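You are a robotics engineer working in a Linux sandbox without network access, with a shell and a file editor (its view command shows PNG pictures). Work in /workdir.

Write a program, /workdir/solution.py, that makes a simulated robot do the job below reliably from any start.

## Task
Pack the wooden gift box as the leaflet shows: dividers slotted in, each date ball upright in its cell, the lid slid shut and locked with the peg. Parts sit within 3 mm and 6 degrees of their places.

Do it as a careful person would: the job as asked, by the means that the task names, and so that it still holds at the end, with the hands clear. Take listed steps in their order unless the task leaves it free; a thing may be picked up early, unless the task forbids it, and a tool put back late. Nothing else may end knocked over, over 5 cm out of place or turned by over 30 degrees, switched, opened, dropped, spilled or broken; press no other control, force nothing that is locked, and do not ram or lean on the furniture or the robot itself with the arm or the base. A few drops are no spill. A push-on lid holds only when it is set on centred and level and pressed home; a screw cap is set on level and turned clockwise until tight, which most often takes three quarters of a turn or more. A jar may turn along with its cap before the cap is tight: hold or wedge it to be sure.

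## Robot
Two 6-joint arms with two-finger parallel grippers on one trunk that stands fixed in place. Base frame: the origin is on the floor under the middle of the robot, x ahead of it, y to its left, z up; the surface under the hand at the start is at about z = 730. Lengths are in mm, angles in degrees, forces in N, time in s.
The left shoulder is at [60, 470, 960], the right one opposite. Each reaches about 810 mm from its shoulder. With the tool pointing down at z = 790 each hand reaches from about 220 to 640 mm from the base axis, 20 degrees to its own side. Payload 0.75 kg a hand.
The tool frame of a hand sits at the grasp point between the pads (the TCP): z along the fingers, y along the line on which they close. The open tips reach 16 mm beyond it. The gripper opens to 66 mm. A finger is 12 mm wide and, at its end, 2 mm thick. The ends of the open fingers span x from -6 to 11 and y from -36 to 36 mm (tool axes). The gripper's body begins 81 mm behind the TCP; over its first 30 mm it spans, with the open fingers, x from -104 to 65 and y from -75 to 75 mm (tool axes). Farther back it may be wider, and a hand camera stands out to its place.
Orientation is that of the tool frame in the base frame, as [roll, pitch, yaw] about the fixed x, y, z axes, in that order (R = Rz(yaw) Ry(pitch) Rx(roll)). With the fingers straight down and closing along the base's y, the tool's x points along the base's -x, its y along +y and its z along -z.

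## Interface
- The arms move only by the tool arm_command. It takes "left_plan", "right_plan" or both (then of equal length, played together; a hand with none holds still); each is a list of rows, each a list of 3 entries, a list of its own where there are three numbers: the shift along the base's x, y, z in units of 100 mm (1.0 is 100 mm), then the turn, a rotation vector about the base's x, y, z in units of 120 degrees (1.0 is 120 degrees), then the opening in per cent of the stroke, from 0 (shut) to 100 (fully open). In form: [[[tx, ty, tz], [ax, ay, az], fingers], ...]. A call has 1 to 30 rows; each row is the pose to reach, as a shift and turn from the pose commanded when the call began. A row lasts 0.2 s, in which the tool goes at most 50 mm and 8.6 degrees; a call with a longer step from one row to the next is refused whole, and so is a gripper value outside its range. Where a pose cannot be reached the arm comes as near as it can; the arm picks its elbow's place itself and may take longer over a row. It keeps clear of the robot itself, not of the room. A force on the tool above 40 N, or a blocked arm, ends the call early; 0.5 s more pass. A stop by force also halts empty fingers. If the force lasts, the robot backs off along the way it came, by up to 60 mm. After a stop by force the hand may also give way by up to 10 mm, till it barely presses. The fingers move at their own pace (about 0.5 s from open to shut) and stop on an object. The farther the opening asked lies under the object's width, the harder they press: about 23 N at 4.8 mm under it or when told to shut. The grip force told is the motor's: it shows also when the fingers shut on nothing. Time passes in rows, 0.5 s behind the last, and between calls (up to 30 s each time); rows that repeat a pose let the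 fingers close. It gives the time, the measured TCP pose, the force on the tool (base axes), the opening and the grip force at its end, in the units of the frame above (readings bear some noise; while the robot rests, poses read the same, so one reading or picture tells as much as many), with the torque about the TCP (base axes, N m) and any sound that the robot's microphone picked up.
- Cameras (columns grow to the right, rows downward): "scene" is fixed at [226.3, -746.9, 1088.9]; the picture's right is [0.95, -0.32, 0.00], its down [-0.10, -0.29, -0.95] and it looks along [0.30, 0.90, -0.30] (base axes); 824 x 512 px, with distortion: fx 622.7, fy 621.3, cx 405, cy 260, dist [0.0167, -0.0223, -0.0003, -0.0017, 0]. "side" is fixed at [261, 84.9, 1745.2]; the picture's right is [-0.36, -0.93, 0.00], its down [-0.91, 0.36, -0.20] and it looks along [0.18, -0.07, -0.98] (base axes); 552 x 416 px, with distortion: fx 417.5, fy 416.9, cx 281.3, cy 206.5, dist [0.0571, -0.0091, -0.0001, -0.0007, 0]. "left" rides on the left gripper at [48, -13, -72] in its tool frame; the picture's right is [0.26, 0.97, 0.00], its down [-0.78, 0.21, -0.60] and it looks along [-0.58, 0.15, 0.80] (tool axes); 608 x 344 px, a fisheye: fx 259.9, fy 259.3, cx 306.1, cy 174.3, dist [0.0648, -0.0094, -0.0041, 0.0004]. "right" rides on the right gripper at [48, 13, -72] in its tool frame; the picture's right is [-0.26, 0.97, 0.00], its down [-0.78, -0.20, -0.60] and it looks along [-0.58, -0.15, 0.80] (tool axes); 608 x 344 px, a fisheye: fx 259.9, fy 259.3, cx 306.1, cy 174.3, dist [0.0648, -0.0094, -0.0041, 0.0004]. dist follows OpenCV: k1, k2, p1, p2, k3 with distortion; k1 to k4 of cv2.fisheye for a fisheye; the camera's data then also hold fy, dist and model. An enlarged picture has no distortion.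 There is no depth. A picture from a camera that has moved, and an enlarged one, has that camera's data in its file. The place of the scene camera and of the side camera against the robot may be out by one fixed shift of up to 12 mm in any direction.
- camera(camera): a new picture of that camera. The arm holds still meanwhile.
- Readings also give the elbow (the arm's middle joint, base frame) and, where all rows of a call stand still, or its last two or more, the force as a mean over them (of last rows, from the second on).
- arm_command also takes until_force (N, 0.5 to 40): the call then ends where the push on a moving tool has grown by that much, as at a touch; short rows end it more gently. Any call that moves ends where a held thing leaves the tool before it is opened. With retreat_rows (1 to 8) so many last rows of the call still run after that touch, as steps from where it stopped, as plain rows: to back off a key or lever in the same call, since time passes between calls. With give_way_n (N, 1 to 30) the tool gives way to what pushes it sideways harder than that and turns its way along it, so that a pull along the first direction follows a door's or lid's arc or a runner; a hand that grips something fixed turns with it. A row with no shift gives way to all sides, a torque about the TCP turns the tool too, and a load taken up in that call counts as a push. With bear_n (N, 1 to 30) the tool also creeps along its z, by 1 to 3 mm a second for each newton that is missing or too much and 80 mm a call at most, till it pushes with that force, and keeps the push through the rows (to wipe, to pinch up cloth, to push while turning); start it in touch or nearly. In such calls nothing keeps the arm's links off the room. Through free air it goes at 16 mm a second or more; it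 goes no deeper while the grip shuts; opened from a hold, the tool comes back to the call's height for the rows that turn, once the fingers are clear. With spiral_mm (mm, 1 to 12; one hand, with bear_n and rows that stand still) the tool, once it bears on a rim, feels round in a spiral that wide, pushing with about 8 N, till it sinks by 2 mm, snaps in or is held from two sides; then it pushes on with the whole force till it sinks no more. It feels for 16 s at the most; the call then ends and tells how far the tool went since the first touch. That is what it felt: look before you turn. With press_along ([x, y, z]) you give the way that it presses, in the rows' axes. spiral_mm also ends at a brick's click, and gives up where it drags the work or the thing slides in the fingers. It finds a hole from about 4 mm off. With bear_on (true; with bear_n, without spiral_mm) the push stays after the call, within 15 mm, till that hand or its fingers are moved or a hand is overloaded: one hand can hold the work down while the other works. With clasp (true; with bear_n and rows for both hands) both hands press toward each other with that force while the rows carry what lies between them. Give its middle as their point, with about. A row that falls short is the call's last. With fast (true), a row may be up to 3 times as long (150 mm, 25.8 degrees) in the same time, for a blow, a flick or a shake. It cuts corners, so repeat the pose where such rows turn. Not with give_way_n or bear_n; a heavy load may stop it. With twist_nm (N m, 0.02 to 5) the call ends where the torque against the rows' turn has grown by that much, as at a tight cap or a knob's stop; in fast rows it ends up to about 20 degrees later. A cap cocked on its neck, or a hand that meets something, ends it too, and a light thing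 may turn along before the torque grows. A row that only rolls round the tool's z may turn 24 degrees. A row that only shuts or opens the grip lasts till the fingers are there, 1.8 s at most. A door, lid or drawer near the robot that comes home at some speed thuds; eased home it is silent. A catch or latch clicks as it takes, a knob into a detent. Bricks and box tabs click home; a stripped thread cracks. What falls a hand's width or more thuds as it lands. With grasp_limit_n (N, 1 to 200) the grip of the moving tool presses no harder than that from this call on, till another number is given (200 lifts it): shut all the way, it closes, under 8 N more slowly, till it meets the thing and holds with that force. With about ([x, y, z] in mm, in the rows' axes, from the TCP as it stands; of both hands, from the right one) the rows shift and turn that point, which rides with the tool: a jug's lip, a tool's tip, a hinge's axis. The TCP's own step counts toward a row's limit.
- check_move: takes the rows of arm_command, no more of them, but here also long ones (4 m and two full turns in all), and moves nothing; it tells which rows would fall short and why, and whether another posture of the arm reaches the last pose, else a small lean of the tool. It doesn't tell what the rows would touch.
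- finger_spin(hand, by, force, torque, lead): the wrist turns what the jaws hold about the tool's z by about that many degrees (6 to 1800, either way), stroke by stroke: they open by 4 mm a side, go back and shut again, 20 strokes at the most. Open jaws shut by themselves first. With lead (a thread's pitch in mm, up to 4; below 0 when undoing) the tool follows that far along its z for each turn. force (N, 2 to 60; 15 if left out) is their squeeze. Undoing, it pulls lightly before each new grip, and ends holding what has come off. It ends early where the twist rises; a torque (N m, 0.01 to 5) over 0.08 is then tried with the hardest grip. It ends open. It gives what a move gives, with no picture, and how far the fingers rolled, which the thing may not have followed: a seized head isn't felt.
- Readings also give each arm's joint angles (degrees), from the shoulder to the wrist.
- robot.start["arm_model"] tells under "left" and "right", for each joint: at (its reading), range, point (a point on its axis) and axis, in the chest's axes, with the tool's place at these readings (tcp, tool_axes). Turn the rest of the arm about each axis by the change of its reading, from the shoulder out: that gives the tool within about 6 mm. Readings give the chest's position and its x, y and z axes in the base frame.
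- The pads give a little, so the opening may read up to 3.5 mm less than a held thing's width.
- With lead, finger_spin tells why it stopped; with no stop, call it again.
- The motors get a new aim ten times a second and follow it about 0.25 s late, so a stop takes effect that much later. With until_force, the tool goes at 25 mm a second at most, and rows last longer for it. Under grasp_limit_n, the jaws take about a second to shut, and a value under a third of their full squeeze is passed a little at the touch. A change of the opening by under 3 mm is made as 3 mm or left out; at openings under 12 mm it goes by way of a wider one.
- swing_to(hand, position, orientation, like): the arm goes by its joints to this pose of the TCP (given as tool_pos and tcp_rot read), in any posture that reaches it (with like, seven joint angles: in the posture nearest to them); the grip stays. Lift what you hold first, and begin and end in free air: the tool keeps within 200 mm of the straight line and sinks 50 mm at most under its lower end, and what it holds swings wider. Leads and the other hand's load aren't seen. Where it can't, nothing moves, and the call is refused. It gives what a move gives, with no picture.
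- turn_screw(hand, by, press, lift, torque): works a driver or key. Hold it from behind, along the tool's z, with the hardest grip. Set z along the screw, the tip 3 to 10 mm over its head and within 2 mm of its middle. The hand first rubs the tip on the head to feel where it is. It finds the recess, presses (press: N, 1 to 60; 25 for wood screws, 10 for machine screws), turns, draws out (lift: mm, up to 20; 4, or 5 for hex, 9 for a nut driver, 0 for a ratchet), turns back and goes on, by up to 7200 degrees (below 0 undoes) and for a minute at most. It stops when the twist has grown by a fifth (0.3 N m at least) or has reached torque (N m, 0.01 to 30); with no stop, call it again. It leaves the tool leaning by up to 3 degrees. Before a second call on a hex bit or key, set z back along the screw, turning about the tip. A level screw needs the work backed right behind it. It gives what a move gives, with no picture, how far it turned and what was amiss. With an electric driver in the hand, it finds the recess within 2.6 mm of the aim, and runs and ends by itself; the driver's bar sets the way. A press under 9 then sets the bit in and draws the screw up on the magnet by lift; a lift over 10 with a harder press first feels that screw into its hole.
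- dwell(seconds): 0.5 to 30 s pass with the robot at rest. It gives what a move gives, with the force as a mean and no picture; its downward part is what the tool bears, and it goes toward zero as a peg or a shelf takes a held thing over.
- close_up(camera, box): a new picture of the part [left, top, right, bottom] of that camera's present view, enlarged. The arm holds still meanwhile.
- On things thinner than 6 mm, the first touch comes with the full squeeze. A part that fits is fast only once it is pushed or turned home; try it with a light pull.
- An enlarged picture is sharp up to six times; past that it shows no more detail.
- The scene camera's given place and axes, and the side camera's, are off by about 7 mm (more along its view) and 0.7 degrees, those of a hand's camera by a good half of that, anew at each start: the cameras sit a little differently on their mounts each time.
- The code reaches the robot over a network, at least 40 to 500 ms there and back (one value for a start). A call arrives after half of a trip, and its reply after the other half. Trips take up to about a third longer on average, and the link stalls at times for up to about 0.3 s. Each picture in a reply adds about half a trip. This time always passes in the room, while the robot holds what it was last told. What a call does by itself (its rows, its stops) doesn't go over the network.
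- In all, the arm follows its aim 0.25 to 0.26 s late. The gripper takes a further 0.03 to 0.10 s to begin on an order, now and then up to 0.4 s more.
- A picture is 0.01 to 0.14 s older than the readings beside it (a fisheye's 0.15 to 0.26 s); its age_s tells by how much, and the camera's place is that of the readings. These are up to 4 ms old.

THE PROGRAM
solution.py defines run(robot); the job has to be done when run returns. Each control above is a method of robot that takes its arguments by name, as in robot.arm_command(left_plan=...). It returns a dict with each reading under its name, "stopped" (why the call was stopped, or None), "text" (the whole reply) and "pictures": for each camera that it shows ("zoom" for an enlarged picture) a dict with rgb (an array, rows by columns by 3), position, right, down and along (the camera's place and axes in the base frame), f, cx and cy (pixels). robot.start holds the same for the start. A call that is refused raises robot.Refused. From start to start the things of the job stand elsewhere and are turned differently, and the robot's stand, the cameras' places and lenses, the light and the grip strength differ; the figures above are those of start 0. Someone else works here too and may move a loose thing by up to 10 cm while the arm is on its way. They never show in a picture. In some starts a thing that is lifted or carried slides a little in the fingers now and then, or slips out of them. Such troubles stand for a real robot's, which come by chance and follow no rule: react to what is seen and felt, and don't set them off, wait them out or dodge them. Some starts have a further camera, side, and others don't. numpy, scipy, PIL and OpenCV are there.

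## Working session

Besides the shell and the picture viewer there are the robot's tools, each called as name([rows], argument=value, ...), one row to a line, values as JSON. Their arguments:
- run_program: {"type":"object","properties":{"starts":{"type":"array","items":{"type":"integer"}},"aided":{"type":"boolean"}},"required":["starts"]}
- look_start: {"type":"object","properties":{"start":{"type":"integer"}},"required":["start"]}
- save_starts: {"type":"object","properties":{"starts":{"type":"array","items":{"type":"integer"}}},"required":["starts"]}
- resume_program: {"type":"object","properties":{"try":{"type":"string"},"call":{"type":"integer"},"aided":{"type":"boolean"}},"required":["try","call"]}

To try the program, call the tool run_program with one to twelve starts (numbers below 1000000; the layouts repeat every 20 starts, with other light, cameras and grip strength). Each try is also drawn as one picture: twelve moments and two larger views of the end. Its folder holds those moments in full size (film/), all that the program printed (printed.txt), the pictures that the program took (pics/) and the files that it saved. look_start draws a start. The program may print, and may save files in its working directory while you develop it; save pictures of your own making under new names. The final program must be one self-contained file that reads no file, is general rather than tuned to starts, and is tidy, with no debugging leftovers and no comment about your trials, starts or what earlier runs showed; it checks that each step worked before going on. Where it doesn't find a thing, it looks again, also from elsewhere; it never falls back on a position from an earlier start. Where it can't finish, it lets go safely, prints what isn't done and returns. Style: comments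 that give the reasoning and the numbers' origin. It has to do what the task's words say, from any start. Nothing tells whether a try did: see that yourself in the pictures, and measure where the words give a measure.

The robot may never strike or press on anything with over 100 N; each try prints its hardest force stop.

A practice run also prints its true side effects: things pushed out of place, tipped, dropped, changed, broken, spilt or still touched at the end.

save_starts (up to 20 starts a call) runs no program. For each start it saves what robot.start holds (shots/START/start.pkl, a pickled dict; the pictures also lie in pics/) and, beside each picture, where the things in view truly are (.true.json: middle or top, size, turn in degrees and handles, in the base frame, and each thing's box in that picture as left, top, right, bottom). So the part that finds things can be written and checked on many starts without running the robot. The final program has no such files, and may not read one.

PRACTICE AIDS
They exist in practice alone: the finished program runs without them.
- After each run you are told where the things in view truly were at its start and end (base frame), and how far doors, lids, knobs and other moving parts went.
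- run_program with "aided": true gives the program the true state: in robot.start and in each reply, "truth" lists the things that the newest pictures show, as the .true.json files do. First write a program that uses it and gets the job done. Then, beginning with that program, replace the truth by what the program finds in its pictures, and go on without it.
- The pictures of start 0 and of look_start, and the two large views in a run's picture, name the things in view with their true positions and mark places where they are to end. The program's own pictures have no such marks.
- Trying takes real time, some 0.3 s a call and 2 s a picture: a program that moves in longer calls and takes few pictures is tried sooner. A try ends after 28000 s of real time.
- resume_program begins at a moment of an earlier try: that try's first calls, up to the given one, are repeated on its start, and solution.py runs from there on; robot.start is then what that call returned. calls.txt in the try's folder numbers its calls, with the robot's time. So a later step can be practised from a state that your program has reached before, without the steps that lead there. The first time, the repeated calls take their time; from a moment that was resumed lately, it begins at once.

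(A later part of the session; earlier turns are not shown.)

```bash
cd /workdir && sed -n 1,400p src/f_job.py
```

```text
# ---------------------------------------------------------------- the job

# The leaflet's view from above, as (row from near to far, column from right to left).
CELLS = {COCONUT: [(1, 1), (0, 0), (-1, -1)], PISTACHIO: [(-1, 1), (0, -1), (1, 0)],
         COCOA: [(1, -1), (-1, 0), (0, 1)]}
WORK = shift(378, 28, TABLE_Z)
PARK = {"left": aim(420, 350, 920, -90), "right": aim(440, -260, 900, 10)}


def bearing(arm, pose):
    """The heading from an arm's shoulder to a pose."""
    x, y, _ = pose[:3, 3] - arm.chain.points[1]
    return np.degrees(np.arctan2(y, x))


def facing(arm, place, grip):
    """A round thing may be taken at any yaw: its pose, turned so that the arm reaches it, or None."""
    for aside in (0, 20, 40, -20):
        pose = shift(*place[:3, 3]) @ turn(z=bearing(arm, place) + aside - heading(grip @ DOWN))
        if arm.reaches(pose @ grip):
            return pose
    return None


def divider_grip(long):
    """The tool's pose in a divider's frame, with the fingertips 14 mm down its faces.

    The camera sees a held divider only up to 58 mm from the fingers. A mark has to lie within
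    that to tell its place lengthwise: a long one's notch, or a short one's end.
    """
    return shift(-3 if long else 30, 0, 26) @ turn(x=180)


def cell_pose(row, column):
    """A ball's place in the box. It sinks into the felt a little."""
    return shift(2 * SLOT_X * row, 2 * SLOT_Y * column, FLOOR_Z - 0.7)


def ball_grip(yaw, tilt, roll):
    """The tool's pose in a ball's frame: the pads' last few mm take the cup by its rim."""
    return aim(0, 0, CUP_RIM + 0.5, yaw, tilt, roll) @ shift(-4, 0, -12)


class Packer:
    def __init__(self, robot):
        self.robot = robot
        self.arms = self.left, self.right = Arm(robot, "left"), Arm(robot, "right")
        self.box = None
        self.calibrated = self.slotted = False
        self.blocks = []
        self.build(box_blocks())
        self.balls = {}  # cell: (shape, pose in the box)
        self.shut = False

    # -------- shared means

    def build(self, blocks):
        """Add to the box's model what has become a part of it."""
        self.blocks = self.blocks + blocks
        self.box_shape = Shape("box", self.blocks, fewest=45)

    def around(self):
        """The box and the balls in it: what may stand before or behind another thing."""
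        return [(self.box_shape, self.box)] + [(shape, self.box @ at) for shape, at in self.balls.values()]

    def see_box(self, view, doubt=2.0, others=()):
        """Bring the box's pose up to date, as this camera in this posture sees it."""
        doubts = [doubt, doubt, 1.5, 0.5, 0.5, 0.6 * doubt]
        self.box = view.locate(self.box_shape, upright(self.box, TABLE_Z), doubts,
                               self.around()[1:] + list(others), wider=[3, 3, 1, 1, 1, 3])

    def see_load(self, arm, view, doubt, others=()):
        """The pose of what an arm holds, which may have slid in the fingers."""
        pose = view.locate(arm.load, arm.pose @ arm.held, doubt, others)
        if np.abs(gap(inv(arm.held) @ inv(arm.pose) @ pose, np.eye(4)) / doubt).max() > 2:
            arm.held = inv(arm.pose) @ pose
        return pose

    def search(self, arm, what, spots, find):
        """Look from one spot after another till find gives something."""
        arm.asked = STROKE
        for spot in filter(arm.reaches, spots):
            arm.move(spot)
            found = find()
            if found is not None:
                return found
        raise Trouble(f"no {what} is to be seen")

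    def take(self, arm, shape, place, grip, doubt, opening, widths, squeeze=200):
        """Come down on a thing seen at place, looking again on the way, and grip it.

        grip is the tool's pose in the thing's frame, widths the openings that a good grip reads.
        """
        arm.asked = max(opening, 52)
        arm.move(shift(z=45) @ place @ grip)
        place = arm.look(put(place @ grip, (0, 0, 12))).locate(shape, place, doubt)
        arm.asked = opening
        arm.move(place @ grip, pace=12)
        arm.settle(place @ grip, 0.8, 1)
        now = arm.look(put(arm.pose, (10, 0, 12))).locate(shape, place, 0.4 * np.array(doubt))
        if norm(gap(now @ grip, arm.pose)[:3]) > 4:
            raise Trouble(f"the {shape.name} doesn't stand between the fingers")
        arm.grip(0, grasp_limit_n=squeeze)
        if not widths[0] < arm.opening < widths[1]:
            arm.grip(opening)
            raise Trouble(f"the fingers didn't get the {shape.name}")
        arm.load, arm.held, arm.source = shape, inv(arm.pose) @ now, now

    # -------- the box

    def calibrate(self):
        """Find the box, and with it the faults of cameras and joints, from seven sides."""
        left, right = self.arms
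        left.swing(aim(440, 110, 950, 0, -10))
        right.swing(aim(420, -300, 900))
        for arm in self.arms:
            if not arm.calibrate_eye():
                arm.rise(-40)
                arm.calibrate_eye()
        sightings = []

        def sight(arm, fit):
            if fit.share < 0.7:
                raise Trouble("the box isn't seen well")
            sightings.append((arm, arm.angles, inv(arm.pose) @ fit.pose, fit.spread))
            self.box = calibrate_joints(self.arms, sightings, self.box)

        def find(arm):
            fit = find_box(arm.look(), self.box_shape)
            return fit if fit.share > 0.7 and fit.count > 200 else None

        spots = aim(420, 105, 930, -45), aim(440, 110, 950, 0, -10), aim(470, 170, 930, -90), aim(400, 30, 930, -60)
        fit = self.search(left, "box", spots, partial(find, left))
        self.box = upright(fit.pose, TABLE_Z)
        sight(left, fit)
        for pose in (aim(-110, 60, 170, -25), aim(-70, 30, 130, -90, 15), aim(-20, 150, 150, -80)):
            left.move(shift(*self.box[:3, 3]) @ pose)
            sight(left, left.look().fit(self.box_shape, self.box, [6, 6, 3, 1, 1, 2]))
        left.move(PARK["left"])
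        spots = (shift(*self.box[:3, 3]) @ aim(-110, y, 170, 45, 10) for y in (-130, -90, -170))
        sight(right, self.search(right, "box", spots, partial(find, right)))
        for pose in (aim(-130, -50, 130, 10, 25), aim(-30, -140, 130, 90, 20)):
            right.move(shift(*self.box[:3, 3]) @ pose)
            sight(right, right.look().fit(self.box_shape, self.box, [6, 6, 3, 1, 1, 2]))
        right.move(PARK["right"])
        self.build(pale_tops(self.blocks))
        self.calibrated = True

    def free_arm(self):
        return self.right if self.left.load else self.left

    def find_box_again(self):
        arm = self.free_arm()

        def find():
            view = arm.look()
            fit = view.fit(self.box_shape, self.box, [5, 5, 3, 0.5, 0.5, 3], self.around()[1:])
            if fit.share < 0.65:
                fit = find_box(view, self.box_shape, self.shut)
            return fit.pose if fit.share > 0.55 and fit.count > 150 else None

        spots = [aim(x, 28 + arm.sign * y, 910, arm.sign * yaw) for x, y, yaw in
                 ((400, 110, -90), (480, 130, -90), (380, 60, -30))]
        self.box = self.search(arm, "box", spots, find)

    def drag_box(self, goal):
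        """Slide the box over the table, held by the rim of its near wall."""
        arm = self.free_arm()
        grips = [aim(-86.5, 0, 39, -90 * arm.sign, tilt) @ shift(-4, 0, -16) for tilt in range(5, 36, 5)]
        grips = [grip for grip in grips if arm.reaches(self.box @ grip) and arm.reaches(goal @ grip)]
        if not grips:
            raise Trouble("the box is out of reach")
        grip = grips[0]
        arm.asked = 26
        arm.move(self.box @ shift(z=45) @ grip)
        self.see_box(arm.look(), 4)
        arm.move(self.box @ grip, pace=12)
        arm.settle(self.box @ grip, 1.5, 1)
        arm.grip(0, grasp_limit_n=200)
        if not 3 < arm.opening < 11:
            arm.grip(26)
            raise Trouble("the fingers didn't get the box's wall")
        # The arm trails its command by some mm under the drag.
        beyond = shift(*(5 * unit(goal[:3, 3] - self.box[:3, 3]))) @ goal
        arm.move(beyond @ inv(upright(self.box, TABLE_Z)) @ arm.pose, pace=8, free=False)
        self.box = goal
        arm.grip(26)
        arm.rise(60)
        arm.asked = STROKE
        arm.move(goal @ aim(0, 130 * arm.sign, 160, -90 * arm.sign))
        self.see_box(arm.look(), 5)

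    def fetch_box(self):
        for _ in range(3):
            error = gap(self.box, WORK)
            if abs(error[0]) < 16 and abs(error[1]) < 11 and abs(error[5]) < 5:
                return
            self.drag_box(WORK)
        raise Trouble("the box doesn't come to where both arms reach it")

    # -------- dividers

    def take_divider(self, long):
        arm, shape, middle = self.left, divider_shape(long), (390, 300, TRAY_Z + 20)

        def find():
            found = find_dividers(arm.look(middle), middle)
            # A finger may hide an end or the notches, so the kind is told again from right above.
            for fit, _ in sorted(found, key=lambda one: (one[1] != long, -one[0].count)):
                arm.move(upright(fit.pose, TRAY_Z) @ shift(55, 0, 125) @ turn(x=180))
                closer = fit_divider(arm.look(put(fit.pose, (20, 0, 24))), fit.pose)
                if closer and closer[1] == long:
                    return closer[0].pose
            return None

        spots = aim(370, 330, 910, -90, -10), aim(420, 310, 930, -90, -10), aim(340, 350, 930, -80, -5)
        place = upright(self.search(arm, shape.name, spots, find), TRAY_Z)
        self.take(arm, shape, place, divider_grip(long), [3, 3, 2, 0.5, 0.5, 1], 22, (0.8, 5))
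        arm.rise(50)
        view = arm.look(put(arm.pose, (30, 0, 10)), 160)
        arm.held = inv(arm.pose) @ view.locate(shape, arm.pose @ arm.held, [2, 1, 1, 1, 1, 1])
        arm.rise(20)

    def drop_divider(self, slot):
        """Line the divider up 3 mm over its slots, and let it drop into them.

        It is only 1 mm shorter than the box is wide, and wedges at a tilt of 3 degrees. So it goes
        down between the walls askew, and only the wrist, which moves smoothly, turns it straight.
        """
        arm, askew = self.left, turn(z=-25)
        shape = arm.load

        def measure(doubt, slid=1):
            """The divider's pose in the hand, in the same picture as the box's."""
            view = arm.look(put(arm.pose, (20, -8, 16)))
            self.see_box(view, doubt, [(shape, arm.pose @ arm.held)])
            doubts = [1.5, 0.3, 0.5 * slid, 0.2, 0.4 * slid, 0.2]
            return inv(arm.pose) @ self.see_load(arm, view, doubts, self.around())

        def goal(height=27):
            return self.box @ slot @ shift(z=height)

        def line_up():
            for _ in range(7):
                held = measure(1.5)
                error = np.abs(gap(inv(goal()) @ arm.pose @ held, np.eye(4)))
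                # A degree of heading shifts the ends by 1.5 mm; the slots have 0.5 mm of play a side.
                if error[1] + 1.5 * error[5] < 0.65 and error[2] < 2.2 and error[4] < 1.5:
                    return
                if error[5] > 8 or error[4] > 4:
                    break
                # Lengthwise the walls have it now; to pull against them would only drag the box.
                along = shift((inv(goal()) @ arm.pose @ held)[0, 3])
                arm.settle(goal() @ along @ inv(held), 0.15, 2, 1)
            if error[1] + 1.5 * error[5] > 1.5 or error[2] > 4 or error[4] > 2.5:
                raise Trouble("the divider doesn't line up with its slots")

        arm.move(goal(62) @ inv(arm.held) @ askew)
        arm.held = measure(3, slid=4)
        arm.settle(goal(58) @ inv(arm.held) @ askew, 1.5, 3)
        arm.move(goal(29) @ inv(arm.held) @ askew, pace=10)
        arm.settle(goal() @ inv(arm.held) @ askew, 0.6, 1.5, 3)
        for _ in range(6):
            held = measure(1.5)
            error = np.abs(gap(inv(goal()) @ arm.pose @ inv(askew) @ held, np.eye(4)))
            if error[0] < 0.6 and error[1] < 1.5 and error[2] < 1.8 and norm(error[3:5]) < 2:
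                break
            arm.settle(goal() @ inv(held) @ askew, 0.3, 1.6, 2)
        if error[0] > 2 or error[2] > 4:
            raise Trouble("the divider doesn't go down between the walls")
        arm.move(arm.pose @ inv(askew), free=False)
        try:
            for _ in range(4):
                line_up()
                arm.grip(12)
                arm.grip(0)
                # Fingers that shut on nothing tell that it has dropped.
                if arm.opening < 0.8:
                    break
                arm.held = measure(1.5, slid=4)
            else:
                raise Trouble("the divider doesn't drop into its slots")
        except Trouble:
            arm.move(arm.pose @ askew, free=False)
            raise
        self.slotted = True
        arm.release(12)
        arm.rise(40)

    def seat_divider(self, shape, slot):
        """See that a divider is down at both ends. One that hangs askew is pressed at its high end."""
        arm = self.left
        for deeper in (1, 2, 4, 6, None):
            arm.asked = STROKE
            arm.move(self.box @ aim(-60, 70, 130, -45))
            view = arm.look(put(self.box, (0, 0, 20)), 260)
            self.see_box(view, 2, [(shape, self.box @ slot)])
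            home = self.box @ slot
            seat = inv(home) @ view.locate(shape, home, [0.5, 0.5, 6, 1, 2, 0.3], self.around())
            ends = put(seat, [(-85, 0, 0), (85, 0, 0)])[:, 2]
            if ends.max() < 2.5:
                return
            if deeper is None:
                raise Trouble("the divider isn't home")
            spot = put(slot, (55 * np.sign(ends[1] - ends[0]), 0, DIVIDER_HEIGHT))
            pushers = (aim(*spot, -90 * (slot[1, 3] != 0), tilt, roll) @ shift(-4, 0, -16)
                       for roll in (0, -12, 12, -24) for tilt in (0, 12, 24))
            pusher = next(pusher for pusher in pushers if arm.reaches(self.box @ pusher))
            arm.asked = 0
            arm.move(self.box @ shift(z=45) @ pusher)
            self.see_box(arm.look(put(arm.pose, (20, 0, 16))), 3, [(shape, home @ seat)])
            arm.settle(self.box @ shift(z=ends.max() + 6) @ pusher, 1, 3)
            arm.move(self.box @ shift(z=-deeper) @ pusher, pace=4, free=False)
            arm.rise(50)

    def add_divider(self, long, side):
        slot = (shift(side * SLOT_X, 0, FLOOR_Z) @ turn(z=90) if long
                else shift(0, side * SLOT_Y, FLOOR_Z) @ turn(z=180))
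        if not self.slotted:
            if not self.left.load:
                self.take_divider(long)
            self.drop_divider(slot)
        self.seat_divider(divider_shape(long), slot)
        self.slotted = False
        # Like the liners, it looks a little lower than it is.
        blocks = [(*put(slot, np.array(block[:3]).T).round(3).clip(max=(99, 99, 29.6)).T, BIRCH)
                  for block in divider_blocks(long)]
        self.build(blocks + pale_tops(blocks))

    # -------- balls

    def cell_grips(self, arm, cell):
        """The grips that reach a ball in a cell, those that leave the fingers most room first."""
        backs = np.arange(0, 46, 1.5)
        fingers = np.array([(x, side * (18.8 + 0.45 * b), 16 - b) for b in backs for side in (-1, 1)
                            for x in (-0.8 - 0.42 * b, 9.1 + 0.22 * b)])

        def room(angles):
            grip = ball_grip(*angles)
            points = put(shift(z=3) @ grip, fingers)
            x, y, z = put(cell, points).T
            aside = np.c_[25 - abs(points[:, 0]), 28 - abs(points[:, 1]),
                          INSIDE_X - abs(x), INSIDE_Y + y, INSIDE_Y - y]
            above = z[:, None] - [LINER_Z, LINER_Z, RIM_Z, RIM_Z, SILL_Z]
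            clear = np.hypot(aside.clip(0), above.clip(0)) + np.maximum(aside, above).clip(None, 0)
            # The camera has to see the ball's middle over the rim.
            sight = (grip @ arm.eye)[:3, 3] - (0, 0, BALL_MIDDLE)
            at_rim = put(cell, sight * (RIM_Z - FLOOR_Z - BALL_MIDDLE) / sight[2])
            hidden = max(0, *(np.abs(at_rim[:2]) + 5 - (INSIDE_X, INSIDE_Y)))
            return clear.min() - 0.15 * hidden - 0.05 * abs(angles[2]) - 0.005 * abs(angles[0] + 20 * arm.sign)

        options = itertools.product(-arm.sign * np.arange(-40, 100, 10), range(-10, 31, 5), (-5, 0, 5))
        grips = (ball_grip(*angles) for angles in sorted(options, key=room, reverse=True)[:150])
        return (grip for grip in grips if arm.reaches(self.box @ cell @ grip))

    def take_ball(self, flavour, cell):
        arm, shape = self.right, Ball(flavour)

        def find():
            found = find_round(arm.look(), shape, 18, 16.5, (500, -220), 220, self.around())
            found = [fit.pose for fit in found if np.abs(put(inv(self.box), fit.pose[:3, 3])[:2]).max() > 105]
            found.sort(key=lambda pose: norm(pose[:3, 3] - arm.chain.points[1]))
            plans = ((facing(arm, ball, grip), grip) for grip in self.cell_grips(arm, cell) for ball in found)
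            return next((plan for plan in plans if plan[0] is not None), None) if found else None

        spots = [aim(x, y, 895, yaw) for x, y, yaw in
                 ((450, -215, 10), (520, -215, 10), (430, -150, 10), (430, -310, 20), (540, -290, 20), (340, -230, 10))]
        place, grip = self.search(arm, shape.name, spots, find)
        self.take(arm, shape, place, grip, [6, 6, 4, 0.1, 0.1, 0.1], 52, (29, 36), squeeze=4)
        arm.rise(58)
        view = arm.look(put(arm.pose, (10, 0, 10)))
        arm.held = inv(arm.pose) @ view.locate(shape, arm.pose @ arm.held, [2, 2, 1, 0.1, 0.1, 0.1])

    def set_ball_down(self, arm, cell):
        """From just over the floor: centre the ball, let go, and check before the fingers leave."""
        shape = arm.load

        def look(ball):
            view = arm.look(put(arm.pose, (10, 0, 16)))
            self.see_box(view, 1.5, [(shape, ball)])
            return view

        for last in (False, False, True):
            for _ in range(3):
                now = arm.pose @ arm.held
                fit = look(now).fit(shape, now, [1.5, 1.5, 0.7, 0.1, 0.1, 0.1], self.around(), 0.5)
                # A dark ball before a dark wall may not show; it is then where the hand has it.
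                now = fit.pose if shape.shown_by(fit) else now
                error = gap(self.box @ cell @ shift(z=2.5), now)[:3]
                if norm(error[:2]) < 0.9 and abs(error[2]) < 1.5:
                    break
                arm.settle(shift(*error) @ arm.pose, 0.3, 1.5, 1)
            arm.release(39)
            fit = look(now).fit(shape, self.box @ cell, [1.5, 1.5, 0.1, 0.1, 0.1, 0.1], self.around(), 0.5)
            if last or not shape.shown_by(fit) or norm(gap(self.box @ cell, fit.pose)[:2]) < 1.3:
                break
            arm.grip(0, grasp_limit_n=4)
            if arm.opening < 27:
```

```bash
cd /workdir && sed -n 401,720p src/f_job.py; cat src/z_run.py; cat dev/rec.py dev/mk.sh dev/rs.sh
```

```text
                arm.grip(39)
                break
            arm.load, arm.held = shape, inv(arm.pose) @ fit.pose
        return inv(self.box) @ fit.pose

    def add_ball(self, flavour, row, column):
        arm = self.right
        cell = cell_pose(row, column)
        if not arm.load:
            self.take_ball(flavour, cell)
        shape = arm.load
        arm.carry(self.box @ cell @ shift(z=62))
        arm.carry(self.box @ cell @ shift(z=40), pace=12)
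        view = arm.look(put(arm.pose, (10, 0, 16)))
        self.see_box(view, 3, [(shape, arm.pose @ arm.held)])
        arm.held = inv(arm.pose) @ self.see_load(arm, view, [1.5, 1.5, 0.7, 0.1, 0.1, 0.1], self.around())
        arm.carry(self.box @ cell @ shift(z=12), pace=8)
        arm.settle(self.box @ cell @ shift(z=12) @ inv(arm.held), 0.6, 2)
        arm.carry(self.box @ cell @ shift(z=2.5), pace=5, free=False)
        self.balls[row, column] = shape, self.set_ball_down(arm, cell)
        arm.rise(75)

    def see_balls(self):
        """Measure all balls from above; gives how far each is from the middle of its cell."""
        arm = self.left
        arm.asked = STROKE
        errors = {}
        for column in (1, 0, -1):
            arm.move(self.box @ aim(0, 59 * column + 25, 125, -90, 10))
            view = arm.look(put(self.box, (0, 59 * column, 20)))
            self.see_box(view, 2)
            for row in (-1, 0, 1):
                shape, _ = self.balls.pop((row, column))
                cell = cell_pose(row, column)
                at = view.fit(shape, self.box @ cell, [2.5, 2.5, 0.1, 0.1, 0.1, 0.1], self.around(), 0.55).pose
                self.balls[row, column] = shape, inv(self.box) @ at
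                errors[row, column] = norm(gap(at, self.box @ cell)[:2])
        return errors

    def centre_ball(self, row, column):
        """Take hold of a ball in its cell, with the nearer arm, and set it down anew."""
        arm, other = self.arms if column >= 0 else self.arms[::-1]
        other.move(PARK[other.side])
        cell = cell_pose(row, column)
        shape, at = self.balls[row, column]
        grip = next(self.cell_grips(arm, cell))
        arm.asked = 41
        # Halfway to the ball, and 4 mm high, the open fingers clear both it and the cell's sides.
        over = moved(cell, gap(at, cell) * (0.5, 0.5, 0, 0, 0, 0)) @ shift(z=4)
        arm.move(self.box @ over @ shift(z=70) @ grip)
        arm.move(self.box @ over @ shift(z=24) @ grip, pace=12)
        self.see_box(arm.look(put(arm.pose, (10, 0, 16))), 3)
        arm.settle(self.box @ over @ shift(z=16) @ grip, 0.6, 2)
        arm.move(self.box @ over @ grip, pace=4, free=False)
        arm.grip(0, grasp_limit_n=4)
        if arm.opening > 27:
            del self.balls[row, column]
            arm.load, arm.held = shape, inv(arm.pose) @ self.box @ at
            self.balls[row, column] = shape, self.set_ball_down(arm, cell)
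        arm.release(39)
        arm.rise(75)

    def check_balls(self):
        for last in (False, False, False, True):
            self.right.move(PARK["right"])
            errors = self.see_balls()
            # The measure is good to about 0.7 mm, and 3 mm are allowed.
            wrong = [cell for cell, error in errors.items() if error > (2.5 if last else 1.8)]
            if not wrong:
                return
            if last:
                raise Trouble("a ball doesn't stay in the middle of its cell")
            for cell in wrong:
                self.centre_ball(*cell)

    # -------- lid and peg

    def take_lid(self):
        """Take the lid by its bar, unless it already lies in its grooves."""
        arm = self.left

        def find():
            # Its pane lies at 753 on the tray, at 779 in the grooves and at 733 on the bare table.
            fit = find_lid(arm.look(), arm.pose[:2, 3] - (0, 70), (753, 779, 766, 740))
            return fit.pose if fit.share > 0.7 and fit.count > 300 else None

        spots = [aim(x, y, z, -90) for x, y, z in ((510, 370, 910), (400, 290, 930), (450, 360, 930), (560, 400, 920))]
        place = self.search(arm, "lid", spots, find)
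        nose = put(inv(self.box) @ place, (0, NOSE_Y, SILL_Z))
        if abs(nose[0]) < 10 and nose[1] < 65 and abs(nose[2] - SILL_Z) < 7 and lean(place) < 5:
            return
        grip = aim(0, BAR_Y, PANE_TOP + 2.5) @ shift(-4, 0, -16)
        self.take(arm, LID, place if lean(place) > 3 else upright(place), grip, [3, 3, 2, 0.6, 0.6, 1], 30, (10, 16))
        if nose[1] < 100:
            arm.move(shift(*((100 - nose[1]) * place[:3, 1])) @ arm.pose, pace=8, free=False)
        arm.rise(800 - put(place, (0, 0, SILL_Z))[2])
        arm.held = inv(arm.pose) @ arm.look().locate(LID, arm.pose @ arm.held, [2, 2, 2, 2, 1, 1])

    def enter_lid(self):
        """Lay the lid's nose on the low wall and slide it 50 mm into its grooves."""
        arm, helper = self.arms
        if not arm.load:
            self.take_lid()
        if not arm.load:
            return
        mine = self.box
        helper.asked = STROKE
        helper.move(self.box @ aim(0, -10, 130, 90, 25))

        def goal(out, height, dip=0.0):
            """The lid that far out of the box, its nose that high and dipped by dip degrees."""
            return shift(0, NOSE_Y + out, SILL_Z + height) @ turn(x=dip) @ shift(0, -NOSE_Y, -SILL_Z)

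        def measure(doubt):
            """The lid's pose in the box's frame, from the other hand's camera."""
            nonlocal mine
            guess = inv(mine) @ arm.pose @ arm.held
            view = helper.look(put(self.box, (0, 100, 46)), 260)
            self.see_box(view, 2, [(LID, self.box @ guess)])
            doubt = doubt * np.array([1, 1, 1, 0.5, 0.3, 0.3])
            now = inv(self.box) @ view.locate(LID, self.box @ guess, doubt, self.around())
            mine = arm.pose @ arm.held @ inv(now)
            return now

        def steer(out, height, dip, within):
            want = goal(out, height, dip)
            arm.carry(mine @ want, pace=6, free=height > 2)
            for _ in range(12):
                now = measure(1.5)
                nose = put(now, (0, NOSE_Y, SILL_Z)) - put(want, (0, NOSE_Y, SILL_Z))
                if abs(nose[0]) < within and abs(nose[1]) < 3 and nose[2] < 2.2 and abs(heading(now)) < within:
                    return
                arm.settle(mine @ want @ inv(arm.held), 0.2, 1.5, 1)
            raise Trouble("the lid doesn't enter its grooves")

        arm.carry(mine @ goal(215, 15), pace=20)
        measure(4)
        try:
            for stage in ((194, 7, 1.5, 0.8), (194, -1, 1.5, 0.8), (170, 0, 1, 3), (135, 0.3, 0, 5)):
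                steer(*stage)
        except Trouble:
            # Straight up from here the lid would lift the box, so it is drawn out first.
            out = (inv(mine) @ arm.pose @ arm.held)[1, 3]
            if arm.load:
                arm.move(shift(*((215 - out) * upright(mine)[:3, 1])) @ arm.pose, pace=8, free=False)
            raise
        arm.release(30)
        arm.rise(45)

    def see_lid(self, guess):
        """How far the lid stands out of the box."""
        arm = self.right
        arm.move(self.box @ aim(0, -30, 140, 90, 20))
        view = arm.look(put(self.box, (0, 30, 46)), 320)
        self.see_box(view, 4, [(LID, self.box @ shift(y=guess))])
        best = Fit(self.box)
        for out in sorted(guess + 14 * np.arange(-12, 13), key=lambda out: abs(out - guess)):
            if -7 < out < 180 and best.share < 0.65:
                prior = self.box @ shift(y=out)
                best = better(best, view.fit(LID, prior, [1, 5, 1, 0.3, 0.3, 0.3], self.around(), 0.65))
        # The two side lines fit at any guess; they are up to 0.45 of all edges.
        if best.share < 0.55:
            raise Trouble("the lid isn't seen in its grooves")
        return (inv(self.box) @ best.pose)[1, 3]

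    def shut_lid(self):
        """Push the lid home by its bar while the other hand stands behind the box."""
        arm, helper = self.arms
        arm.asked = helper.asked = STROKE
        # The felt no longer shows under the lid.
        self.blocks = [(*block[:3], ANY if block[3] == FELT else block[3]) for block in self.blocks]
        self.build([])
        # The outer finger's pad lies on the bar; the roll lifts the inner finger over the pane.
        pusher = aim(0, 105, SILL_Z + 1, 0, 0, -8) @ shift(-4, -STROKE / 2, -16)
        out = self.see_lid(135)
        for beyond in (9, 14, 20):
            helper.move(self.box @ aim(0, -125, 110, 90, 10))
            helper.move(self.box @ aim(0, -112, 40, 90, 10), pace=15)
            behind = self.box @ shift(y=out + 15) @ pusher
            arm.move(shift(z=50) @ behind)
            arm.move(behind, pace=15)
            arm.settle(behind, 3, 1.5)
            arm.move(self.box @ shift(y=-beyond) @ pusher, pace=6, free=False)
            arm.move(self.box @ shift(y=8) @ pusher, free=False)
            arm.rise(60)
            arm.move(PARK["left"])
            helper.move(shift(y=-10) @ helper.pose, shift(y=-10, z=90) @ helper.pose)
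            out = self.see_lid(0)
            if out < 1.2:
                break
        else:
            raise Trouble("the lid doesn't shut")
        self.build([(*BAR, WALNUT)] + gold_line(lambda *_: 3.5))
        self.shut = True

    def take_peg(self):
        arm, standing = self.right, peg_shape(12)

        def find():
            found = find_round(arm.look(), standing, 32, 8, (400, -260), 170, self.around())
            return found[0].pose if found else None

        spots = aim(370, -300, 890, 10), aim(420, -250, 880, 10), aim(330, -340, 880, 30)
        place = self.search(arm, "peg", spots, find)
        # The hole is 650 mm from the shoulder; this tilt leaves the elbow bent by 45 degrees there.
        grip = aim(0, 0, 35, bearing(arm, self.box @ HOLE) - heading(self.box), 28) @ shift(-4, 0, -12)
        place = facing(arm, place, grip)
        if place is None:
            raise Trouble("the peg is out of reach")
        self.take(arm, standing, place, grip, [3, 3, 1.5, 0.5, 0.5, 0.1], 34, (10, 16))
        arm.load = peg_shape(0)
        arm.rise(70)
        view = arm.look(put(arm.pose @ arm.held, (0, 0, 20)), 160)
        arm.held = inv(arm.pose) @ view.locate(arm.load, arm.pose @ arm.held, [1.5, 1.5, 1.5, 2, 2, 0.1])

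    def lock(self):
        arm = self.right
        if not arm.load:
            self.take_peg()
        shape, hole = arm.load, HOLE
        lid = upright(self.box)

        def look(peg):
            nonlocal lid
            view = arm.look(put(lid @ hole, (10, -15, 0)))
            lid = view.locate(LID, upright(lid), [2, 2, 2, 0.2, 0.2, 0.5], self.around()[1:] + [(shape, peg)])
            return view

        def measure():
            """The peg's tip in the hole's frame."""
            view = look(arm.pose @ arm.held)
            return put(inv(lid @ hole), self.see_load(arm, view, [0.7, 0.7, 0.5, 1, 1, 0.1], [(self.box_shape, lid)])[:3, 3])

        arm.carry(lid @ hole @ shift(z=40))
        arm.settle(lid @ hole @ shift(z=30) @ inv(arm.held), 2, 3)
        arm.carry(lid @ hole @ shift(z=18), pace=8)
        view = look(arm.pose @ arm.held)
        bore = Round("peg's hole", [[(-0.9, 3), (-0.8, 3)]], COCOA, WALNUT)
        hole = inv(lid) @ view.locate(bore, lid @ hole, [1.5, 1.5, 0.1, 0.1, 0.1, 0.1], [(shape, arm.pose @ arm.held)])
        for _ in range(6):
            arm.carry(lid @ hole @ shift(z=7), pace=6)
            for _ in range(6):
                tip = measure()
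                if norm(tip[:2]) < 0.6 and 2.5 < tip[2] < 9:
                    break
                arm.settle(shift(*(lid[:3, :3] @ ((0, 0, 6) - tip))) @ arm.pose, 0.2, 3, 1)
            arm.move(shift(z=-8 - tip[2]) @ arm.pose, pace=3, free=False)
            if measure()[2] < -4:
                break
        else:
            raise Trouble("the peg doesn't enter the lid's hole")
        arm.move(shift(*(-2 * lid[:3, 1])) @ arm.pose, free=False)
        arm.release(24)
        arm.rise(30)
        seat = lid @ hole @ shift(z=-PEG_NECK)
        view = look(seat)
        peg = view.locate(peg_shape(PEG_NECK), seat, [0.3, 0.3, 6, 0.5, 0.5, 0.1], [(self.box_shape, lid)])
        arm.rise(40)
        if peg[2, 3] > seat[2, 3] + 3:
            raise Trouble("the peg isn't home")

    # -------- trouble

    def get_clear(self):
        """Take both hands up and aside; one that no longer holds anything opens first."""
        for arm in self.arms:
            if not arm.load and arm.asked < arm.opening + 4:
                arm.grip(min(arm.opening + 8, STROKE))
            if arm.pose[2, 3] < 860:
                arm.rise(865 - arm.pose[2, 3])
        for arm in self.arms:
            arm.swing(PARK[arm.side])

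    def let_go(self):
        """Give up safely: what a hand still holds goes back to where it was taken."""
        self.get_clear()
        for arm in self.arms:
            if arm.load:
                arm.carry(shift(z=60) @ arm.source)
                arm.carry(shift(z=1) @ arm.source, pace=8, free=False)
                arm.release(arm.opening + 12)
        self.get_clear()

    def recover(self):
        """After trouble: get clear, find the box again, and fetch it if it has moved."""
        self.get_clear()
        if self.calibrated:
            self.find_box_again()
            if not self.shut:
                self.fetch_box()
            self.get_clear()

    def persist(self, what, step):
        """Do a step, trying again after trouble."""
        for attempt in range(5):
            try:
                if attempt:
                    self.recover()
                step()
                return True
            except (Trouble, self.robot.Refused) as trouble:
                print(f"Trouble with {what}: {trouble}.")
        return False

    def steps(self):
        """The leaflet's steps in its order, after fetching the box."""
        steps = [("finding the box", self.calibrate), ("fetching the box", self.fetch_box)]
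        for long, side in ((True, 1), (True, -1), (False, -1), (False, 1)):
            steps.append((f"a {divider_shape(long).name}", partial(self.add_divider, long, side)))
        steps.append(("making room", partial(self.left.move, PARK["left"])))
        for flavour, cells in CELLS.items():
            steps += [(f"a {NAMES[flavour]}", partial(self.add_ball, flavour, *cell)) for cell in cells]
        return steps + [("checking the balls", self.check_balls), ("entering the lid", self.enter_lid),
                        ("shutting the lid", self.shut_lid), ("the peg", self.lock)]


def run(robot):
    packer = Packer(robot)
    steps = packer.steps()
    while steps and packer.persist(*steps[0]):
        steps.pop(0)
    if steps:
        print("Not done:", ", ".join(what for what, _ in steps))
        try:
            packer.let_go()
        except (Trouble, robot.Refused) as trouble:
            print(f"Trouble with letting go: {trouble}.")


# ======== development harness
import pickle,base64,traceback,hashlib,sys,zlib,time as _time
np.set_printoptions(precision=1,suppress=True,linewidth=200)
REC=[]; MOVES=[]; CALLS=[0]; LOG=open('log.txt','w'); CLOCK=[0]; SHAPES={}
def log(*a): print(CALLS[0],*a,file=LOG); LOG.flush()
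class Counted:
    def __init__(s,r): s.r=r; s.start=r.start; s.Refused=r.Refused
    def __getattr__(s,n):
        f=getattr(s.r,n)
        def g(**k):
            CALLS[0]+=1; r=f(**k); CLOCK[0]=r.get('clock',CLOCK[0])
            if r.get('stopped'): log('STOP',n,r['stopped'])
            t=r.get('text','')
            for l in t.split('\n'):
                if 'sound' in l.lower() or 'heard' in l.lower(): log('SOUND',l[:200])
            if 'truth' in r and r['truth']: TRUTH[:]=r['truth']
            return r
        return g
TRUTH=[]
def caller():
    f=sys._getframe(2); out=[]
    while f and len(out)<2:
        if f.f_code.co_name not in('locate','see_box','see_load','<listcomp>','<genexpr>','run','persist','exp'): out.append(f.f_code.co_name)
        f=f.f_back
    return '<'.join(out)
def pack(sh): return SHAPES.setdefault(id(sh),(sh,(type(sh).__name__,sh.__dict__)))[1]
_fit=View.fit
def fit_(self,shape,prior,doubt,others=(),enough=0.75):
    f=_fit(self,shape,prior,doubt,others,enough); c=caller(); name=getattr(shape,'name','fingers')
    if not hasattr(self,'md5'): self.md5=hashlib.md5(np.ascontiguousarray(self.rgb)).hexdigest()
    REC.append(dict(call=CALLS[0],md5=self.md5,pose=self.pose,shape=pack(shape),prior=prior,doubt=doubt,fit=f.pose,share=f.share,count=f.count,others=[(pack(s),p) for s,p in others],hands=[(pack(s),p) for s,p in self.hands],by=c))
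    log(f'#{len(REC)-1}',c,name.replace(' ','_'),'%.2f'%f.share,f.count,gap(inv(prior)@f.pose,np.eye(4)),'@',f.pose[:3,3]); return f
View.fit=fit_
_grip=Arm.grip
def grip_(self,opening,**k): _grip(self,opening,**k); log('grip',self.side,round(opening,1),'->',self.opening,self.reply[self.side+'_grasp_force'])
Arm.grip=grip_
_follow=Arm.follow
def follow_(self,path,free=True):
    want=self.chain.forward(path[-1]+self.offset)[0]; was=self.pose
    b0,p0,a0=self.bias.copy(),self.play.copy(),self.angles
    _follow(self,path,free); MOVES.append((self.side,a0,np.array(path[-3:]),b0,p0,self.angles,free,bool(self.load))); log('  move',self.side[0],caller(),want[:3,3],'by %.1f'%norm(gap(want,was)[:3]),'miss',gap(self.pose,want)[:3],'F',np.array(self.reply[self.side+'_contact_force']))
Arm.follow=follow_
def small(v):
    return dict(rgb=np.zeros((v.height,v.width,3),np.uint8),f=v.focal[0],fy=v.focal[1],cx=v.centre[0]+.5*v.fisheye,cy=v.centre[1]+.5*v.fisheye,dist=v.dist,model='fisheye' if v.fisheye else '',position=v.pose[:3,3],right=v.pose[:3,0],down=v.pose[:3,1],along=v.pose[:3,2])
def save(job,index,key=None):
    st={k:v for k,v in job.__dict__.items() if k not in('left','right','arms','robot','box_shape','balls')}
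    st['balls']={k:(s.own,p) for k,(s,p) in job.balls.items()}
    for A in job.arms:
        d={k:v for k,v in A.__dict__.items() if k not in('robot','chain','whole','reply')}; d['load']=A.load and pack(A.load); d['chain']=A.chain.__dict__; d['whole']=small(A.whole); d['reply']={k:v for k,v in A.reply.items() if k not in('pictures','text','truth')}; st[A.side]=d
    st['calls']=CALLS[0]; st['index']=index
    st['again']=key is not None
    STATES[key or index]=(CALLS[0],base64.b64encode(zlib.compress(pickle.dumps(st))).decode())
STATES={}
def unpack(p):
    cls=globals()[p[0]]; s=cls.__new__(cls); s.__dict__.update(p[1]); return s
NOW=[]
def restore(robot,txt):
    st=pickle.loads(zlib.decompress(base64.b64decode(txt))); job=Packer.__new__(Packer); CALLS[0]=st.pop('calls'); index=st.pop('index')
    for side in ('left','right'):
        d=st.pop(side); A=Arm.__new__(Arm); A.__dict__.update(d); A.robot=robot; A.load=d['load'] and unpack(d['load']); A.chain=Chain.__new__(Chain); A.chain.__dict__.update(d['chain']); A.whole=View(d['whole']); setattr(job,side,A)
    job.__dict__.update(st); job.robot=robot; job.arms=(job.left,job.right); job.build([]); job.balls={k:(Ball(o),p) for k,(o,p) in job.balls.items()}
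    return job,index
_print=print
def print(*a,**k):
    if 'file' not in k: log('PRINT',*a)
    if NOW and str(a[0]).startswith('Trouble with'): report(NOW[0].robot,None); save(*NOW,key=-CALLS[0])
    _print(*a,**k)
def run(robot):
    robot=Counted(robot); job,index=restore(robot,STATE) if 'STATE' in globals() else (Packer(robot),0)
    try:
        if 'exp' in globals(): return exp(robot,job)
        steps=job.steps()
        if job.__dict__.pop('again',0): job.recover()
        for k in range(index,min(len(steps),globals().get('UNTIL',99))):
            save(job,k); NOW[:]=job,k
            log('STEP',k,steps[k][0],'t=%d'%CLOCK[0])
            if not job.persist(*steps[k]):
                print('Not done from',k,steps[k][0]); job.let_go(); break
            if 16<=k<17: report(robot,False)
            if k==0: log('CAL',job.left.offset,job.right.offset)
            if steps[k][0].endswith('ball') or 'balls' in steps[k][0]: log('BALLS',{c:(p[:2,3]-(53*c[0],59*c[1])).round(1).tolist() for c,(s,p) in job.balls.items()})
        else:
            if not any(a.load for a in job.arms): save(job,k+1)
    except Exception: traceback.print_exc(limit=-3,file=sys.stdout)
    finally:
        try: report(robot)
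        except Exception: traceback.print_exc(limit=-1,file=sys.stdout)
        pickle.dump(dict(fits=REC,moves=MOVES,states=STATES),open('out.pkl','wb'))
def report(robot,end=True):
    if not robot.start.get('truth'): return
    T={}
    for cam in ('scene','left','right')[:3 if end else 1]:
        for t in robot.camera(camera=cam).get('truth') or []: T[t['name'],tuple(t['centre'])]=t
    T=list(T.values()); log('TRUTHS',[(t['name'],t['centre'],t['yaw'],t['tilt']) for t in T])
    if end is None: return
    b=[t for t in T if 'box' in t['name']][0]; yaw=(b['yaw']+45)%90-45; B=shift(*b['centre'][:2],730)@turn(z=yaw)@shift(y=-2.5); out=[]
    for t in T:
        p=put(inv(B),t['centre']); n=t['name']
        if 'ball' in n: r,c=round(p[0]/53),round(p[1]/59); e=p-(53*r,59*c,22); n=n[:4]+'%+d%+d'%(r,c)
        elif 'long' in n: e=p-(np.sign(p[0])*26.5,0,18); n='long'
        elif 'short' in n: e=p-(0,np.sign(p[1])*29.5,18); n='short'
        elif 'lid' in n: e=p-(0,5.5,53); n='lid'
        elif 'peg' in n: e=p-(-53.3,98,54); n='peg'
        else: continue
        out.append('%s %.1f,%.1f,%.0f%s'%(n,*e,' T%d'%t['tilt'] if t['tilt'] else ''))
    log('RESULT box',b['centre'][:2],yaw,' | '.join(sorted(out)))
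#!/bin/bash
# mk.sh [extra.py] -> solution.py = library + harness (+ extra)
cat /workdir/src/[a-y]_*.py /workdir/dev/rec.py "$@" > /workdir/solution.py
#!/bin/bash
# rs.sh run step [extra.py] -> solution.py resuming before that step
(cat /workdir/src/[a-y]_*.py /workdir/dev/rec.py; python3 -c "
import pickle,sys
c,t=pickle.load(open('/workdir/runs/$1/out.pkl','rb'))['states'][$2]; print('STATE=%r'%t); print('resume at call',c,file=sys.stderr)"; shift 2; [ -n "$1" ] && cat "$@") > /workdir/solution.py
```

```bash
cd /workdir && ls runs | tail -14; grep -n "STEP\|PRINT\|STOP\|grip\|TRUTHS" runs/030_start33/log.txt | cut -c1-420 | head -60
```

```text
029_start24
029_start25
030_start33
030_start34
030_start35
030_start36
030_start37
030_start38
030_start39
030_start40
030_start41
030_start42
030_start43
030_start44
1:0 STEP 0 finding the box t=0
22:20 STEP 1 fetching the box t=39
28:25 grip left 0 -> 8.7 27.5
30:27 grip left 26 -> 25.8 0.1
35:30 STEP 2 a long divider t=60
55:42 grip left 0 -> 2.3 27.0
81:60 grip left 12 -> 12.2 0.0
82:61 grip left 0 -> 1.7 27.3
95:68 STOP arm_command stopped in row 3 (left hand): the held thing left the tool; the commanded pose is now the measured one
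97:69 PRINT Trouble with a long divider: the left arm was stopped: stopped in row 3 (left hand): the held thing left the tool; the commanded pose is now the measured one.
98:70 TRUTHS [('wooden gift box', [380.0, 36.0, 757.0], -90.0, 0), ('long divider', [407.0, 299.0, 752.0], -92.0, 0), ('short divider', [343.0, 300.0, 752.0], -92.0, 0), ('long divider', [407.0, 33.0, 748.0], -90.0, 0), ('short divider', [375.0, 300.0, 752.0], -92.0, 0), ('coconut date ball', [447.0, -157.0, 756.0], -86.0, 0), ('coconut date ball', [452.0, -227.0, 756.0], -86.0, 0), ('coconut date ball', [458.0, -297
99:71 grip left 8.0 -> 8.0 0.1
101:73 grip right 66.0 -> 65.9 0.0
121:80 grip left 66.0 -> 65.9 0.1
122:81 grip right 66.0 -> 65.9 0.0
142:93 grip left 0 -> 2.3 26.7
164:109 grip left 12 -> 12.2 0.1
165:110 grip left 0 -> 1.9 27.4
192:126 PRINT Trouble with a long divider: the divider doesn't line up with its slots.
193:127 TRUTHS [('wooden gift box', [380.0, 38.0, 757.0], -89.0, 0), ('long divider', [404.0, 36.0, 778.0], -64.0, 0), ('short divider', [344.0, 300.0, 752.0], -92.0, 0), ('long divider', [406.0, 35.0, 748.0], -89.0, 0), ('short divider', [376.0, 299.0, 752.0], -92.0, 0), ('coconut date ball', [447.0, -157.0, 756.0], -86.0, 0), ('coconut date ball', [452.0, -227.0, 756.0], -86.0, 0), ('coconut date ball', [458.0, -29
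195:129 grip right 66.0 -> 65.9 0.1
213:134 grip right 66.0 -> 65.9 0.1
247:156 PRINT Trouble with a long divider: the long divider isn't seen where it should be.
248:157 TRUTHS [('wooden gift box', [380.0, 38.0, 757.0], -89.0, 0), ('long divider', [404.0, 37.0, 773.0], -65.0, 1), ('short divider', [344.0, 300.0, 752.0], -92.0, 0), ('long divider', [406.0, 36.0, 748.0], -89.0, 0), ('short divider', [376.0, 299.0, 752.0], -92.0, 0), ('coconut date ball', [447.0, -157.0, 756.0], -86.0, 0), ('coconut date ball', [452.0, -227.0, 756.0], -86.0, 0), ('coconut date ball', [458.0, -29
250:159 grip right 66.0 -> 65.9 0.0
253:164 grip right 66.0 -> 65.9 0.1
288:184 PRINT Trouble with a long divider: the long divider isn't seen where it should be.
289:185 TRUTHS [('wooden gift box', [380.0, 38.0, 757.0], -89.0, 0), ('long divider', [404.0, 36.0, 780.0], -64.0, 0), ('short divider', [344.0, 300.0, 752.0], -92.0, 0), ('long divider', [406.0, 36.0, 748.0], -89.0, 0), ('short divider', [376.0, 299.0, 752.0], -92.0, 0), ('coconut date ball', [447.0, -157.0, 756.0], -86.0, 0), ('coconut date ball', [452.0, -227.0, 756.0], -86.0, 0), ('coconut date ball', [458.0, -29
291:187 grip right 66.0 -> 65.9 0.2
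294:192 grip right 66.0 -> 65.9 0.1
317:208 PRINT Trouble with a long divider: the long divider isn't seen where it should be.
318:209 TRUTHS [('wooden gift box', [380.0, 38.0, 757.0], -89.0, 0), ('long divider', [404.0, 36.0, 779.0], -64.0, 0), ('short divider', [344.0, 300.0, 752.0], -92.0, 0), ('long divider', [406.0, 36.0, 748.0], -89.0, 0), ('short divider', [376.0, 299.0, 752.0], -92.0, 0), ('coconut date ball', [447.0, -157.0, 756.0], -86.0, 0), ('coconut date ball', [452.0, -227.0, 756.0], -86.0, 0), ('coconut date ball', [458.0, -29
319:209 PRINT Not done from 2 a long divider
321:211 grip right 66.0 -> 65.9 0.1
324:216 grip left 13.9 -> 13.9 0.0
325:217 grip left 21.9 -> 21.9 0.1
327:219 grip right 66.0 -> 65.9 0.1
328:224 TRUTHS [('wooden gift box', [380.0, 38.0, 757.0], -89.0, 0), ('long divider', [408.0, 298.0, 752.0], -91.0, 0), ('short divider', [344.0, 300.0, 752.0], -92.0, 0), ('long divider', [406.0, 36.0, 748.0], -89.0, 0), ('short divider', [376.0, 299.0, 752.0], -92.0, 0), ('coconut date ball', [447.0, -157.0, 756.0], -86.0, 0), ('coconut date ball', [452.0, -227.0, 756.0], -86.0, 0), ('coconut date ball', [458.0, -2
```

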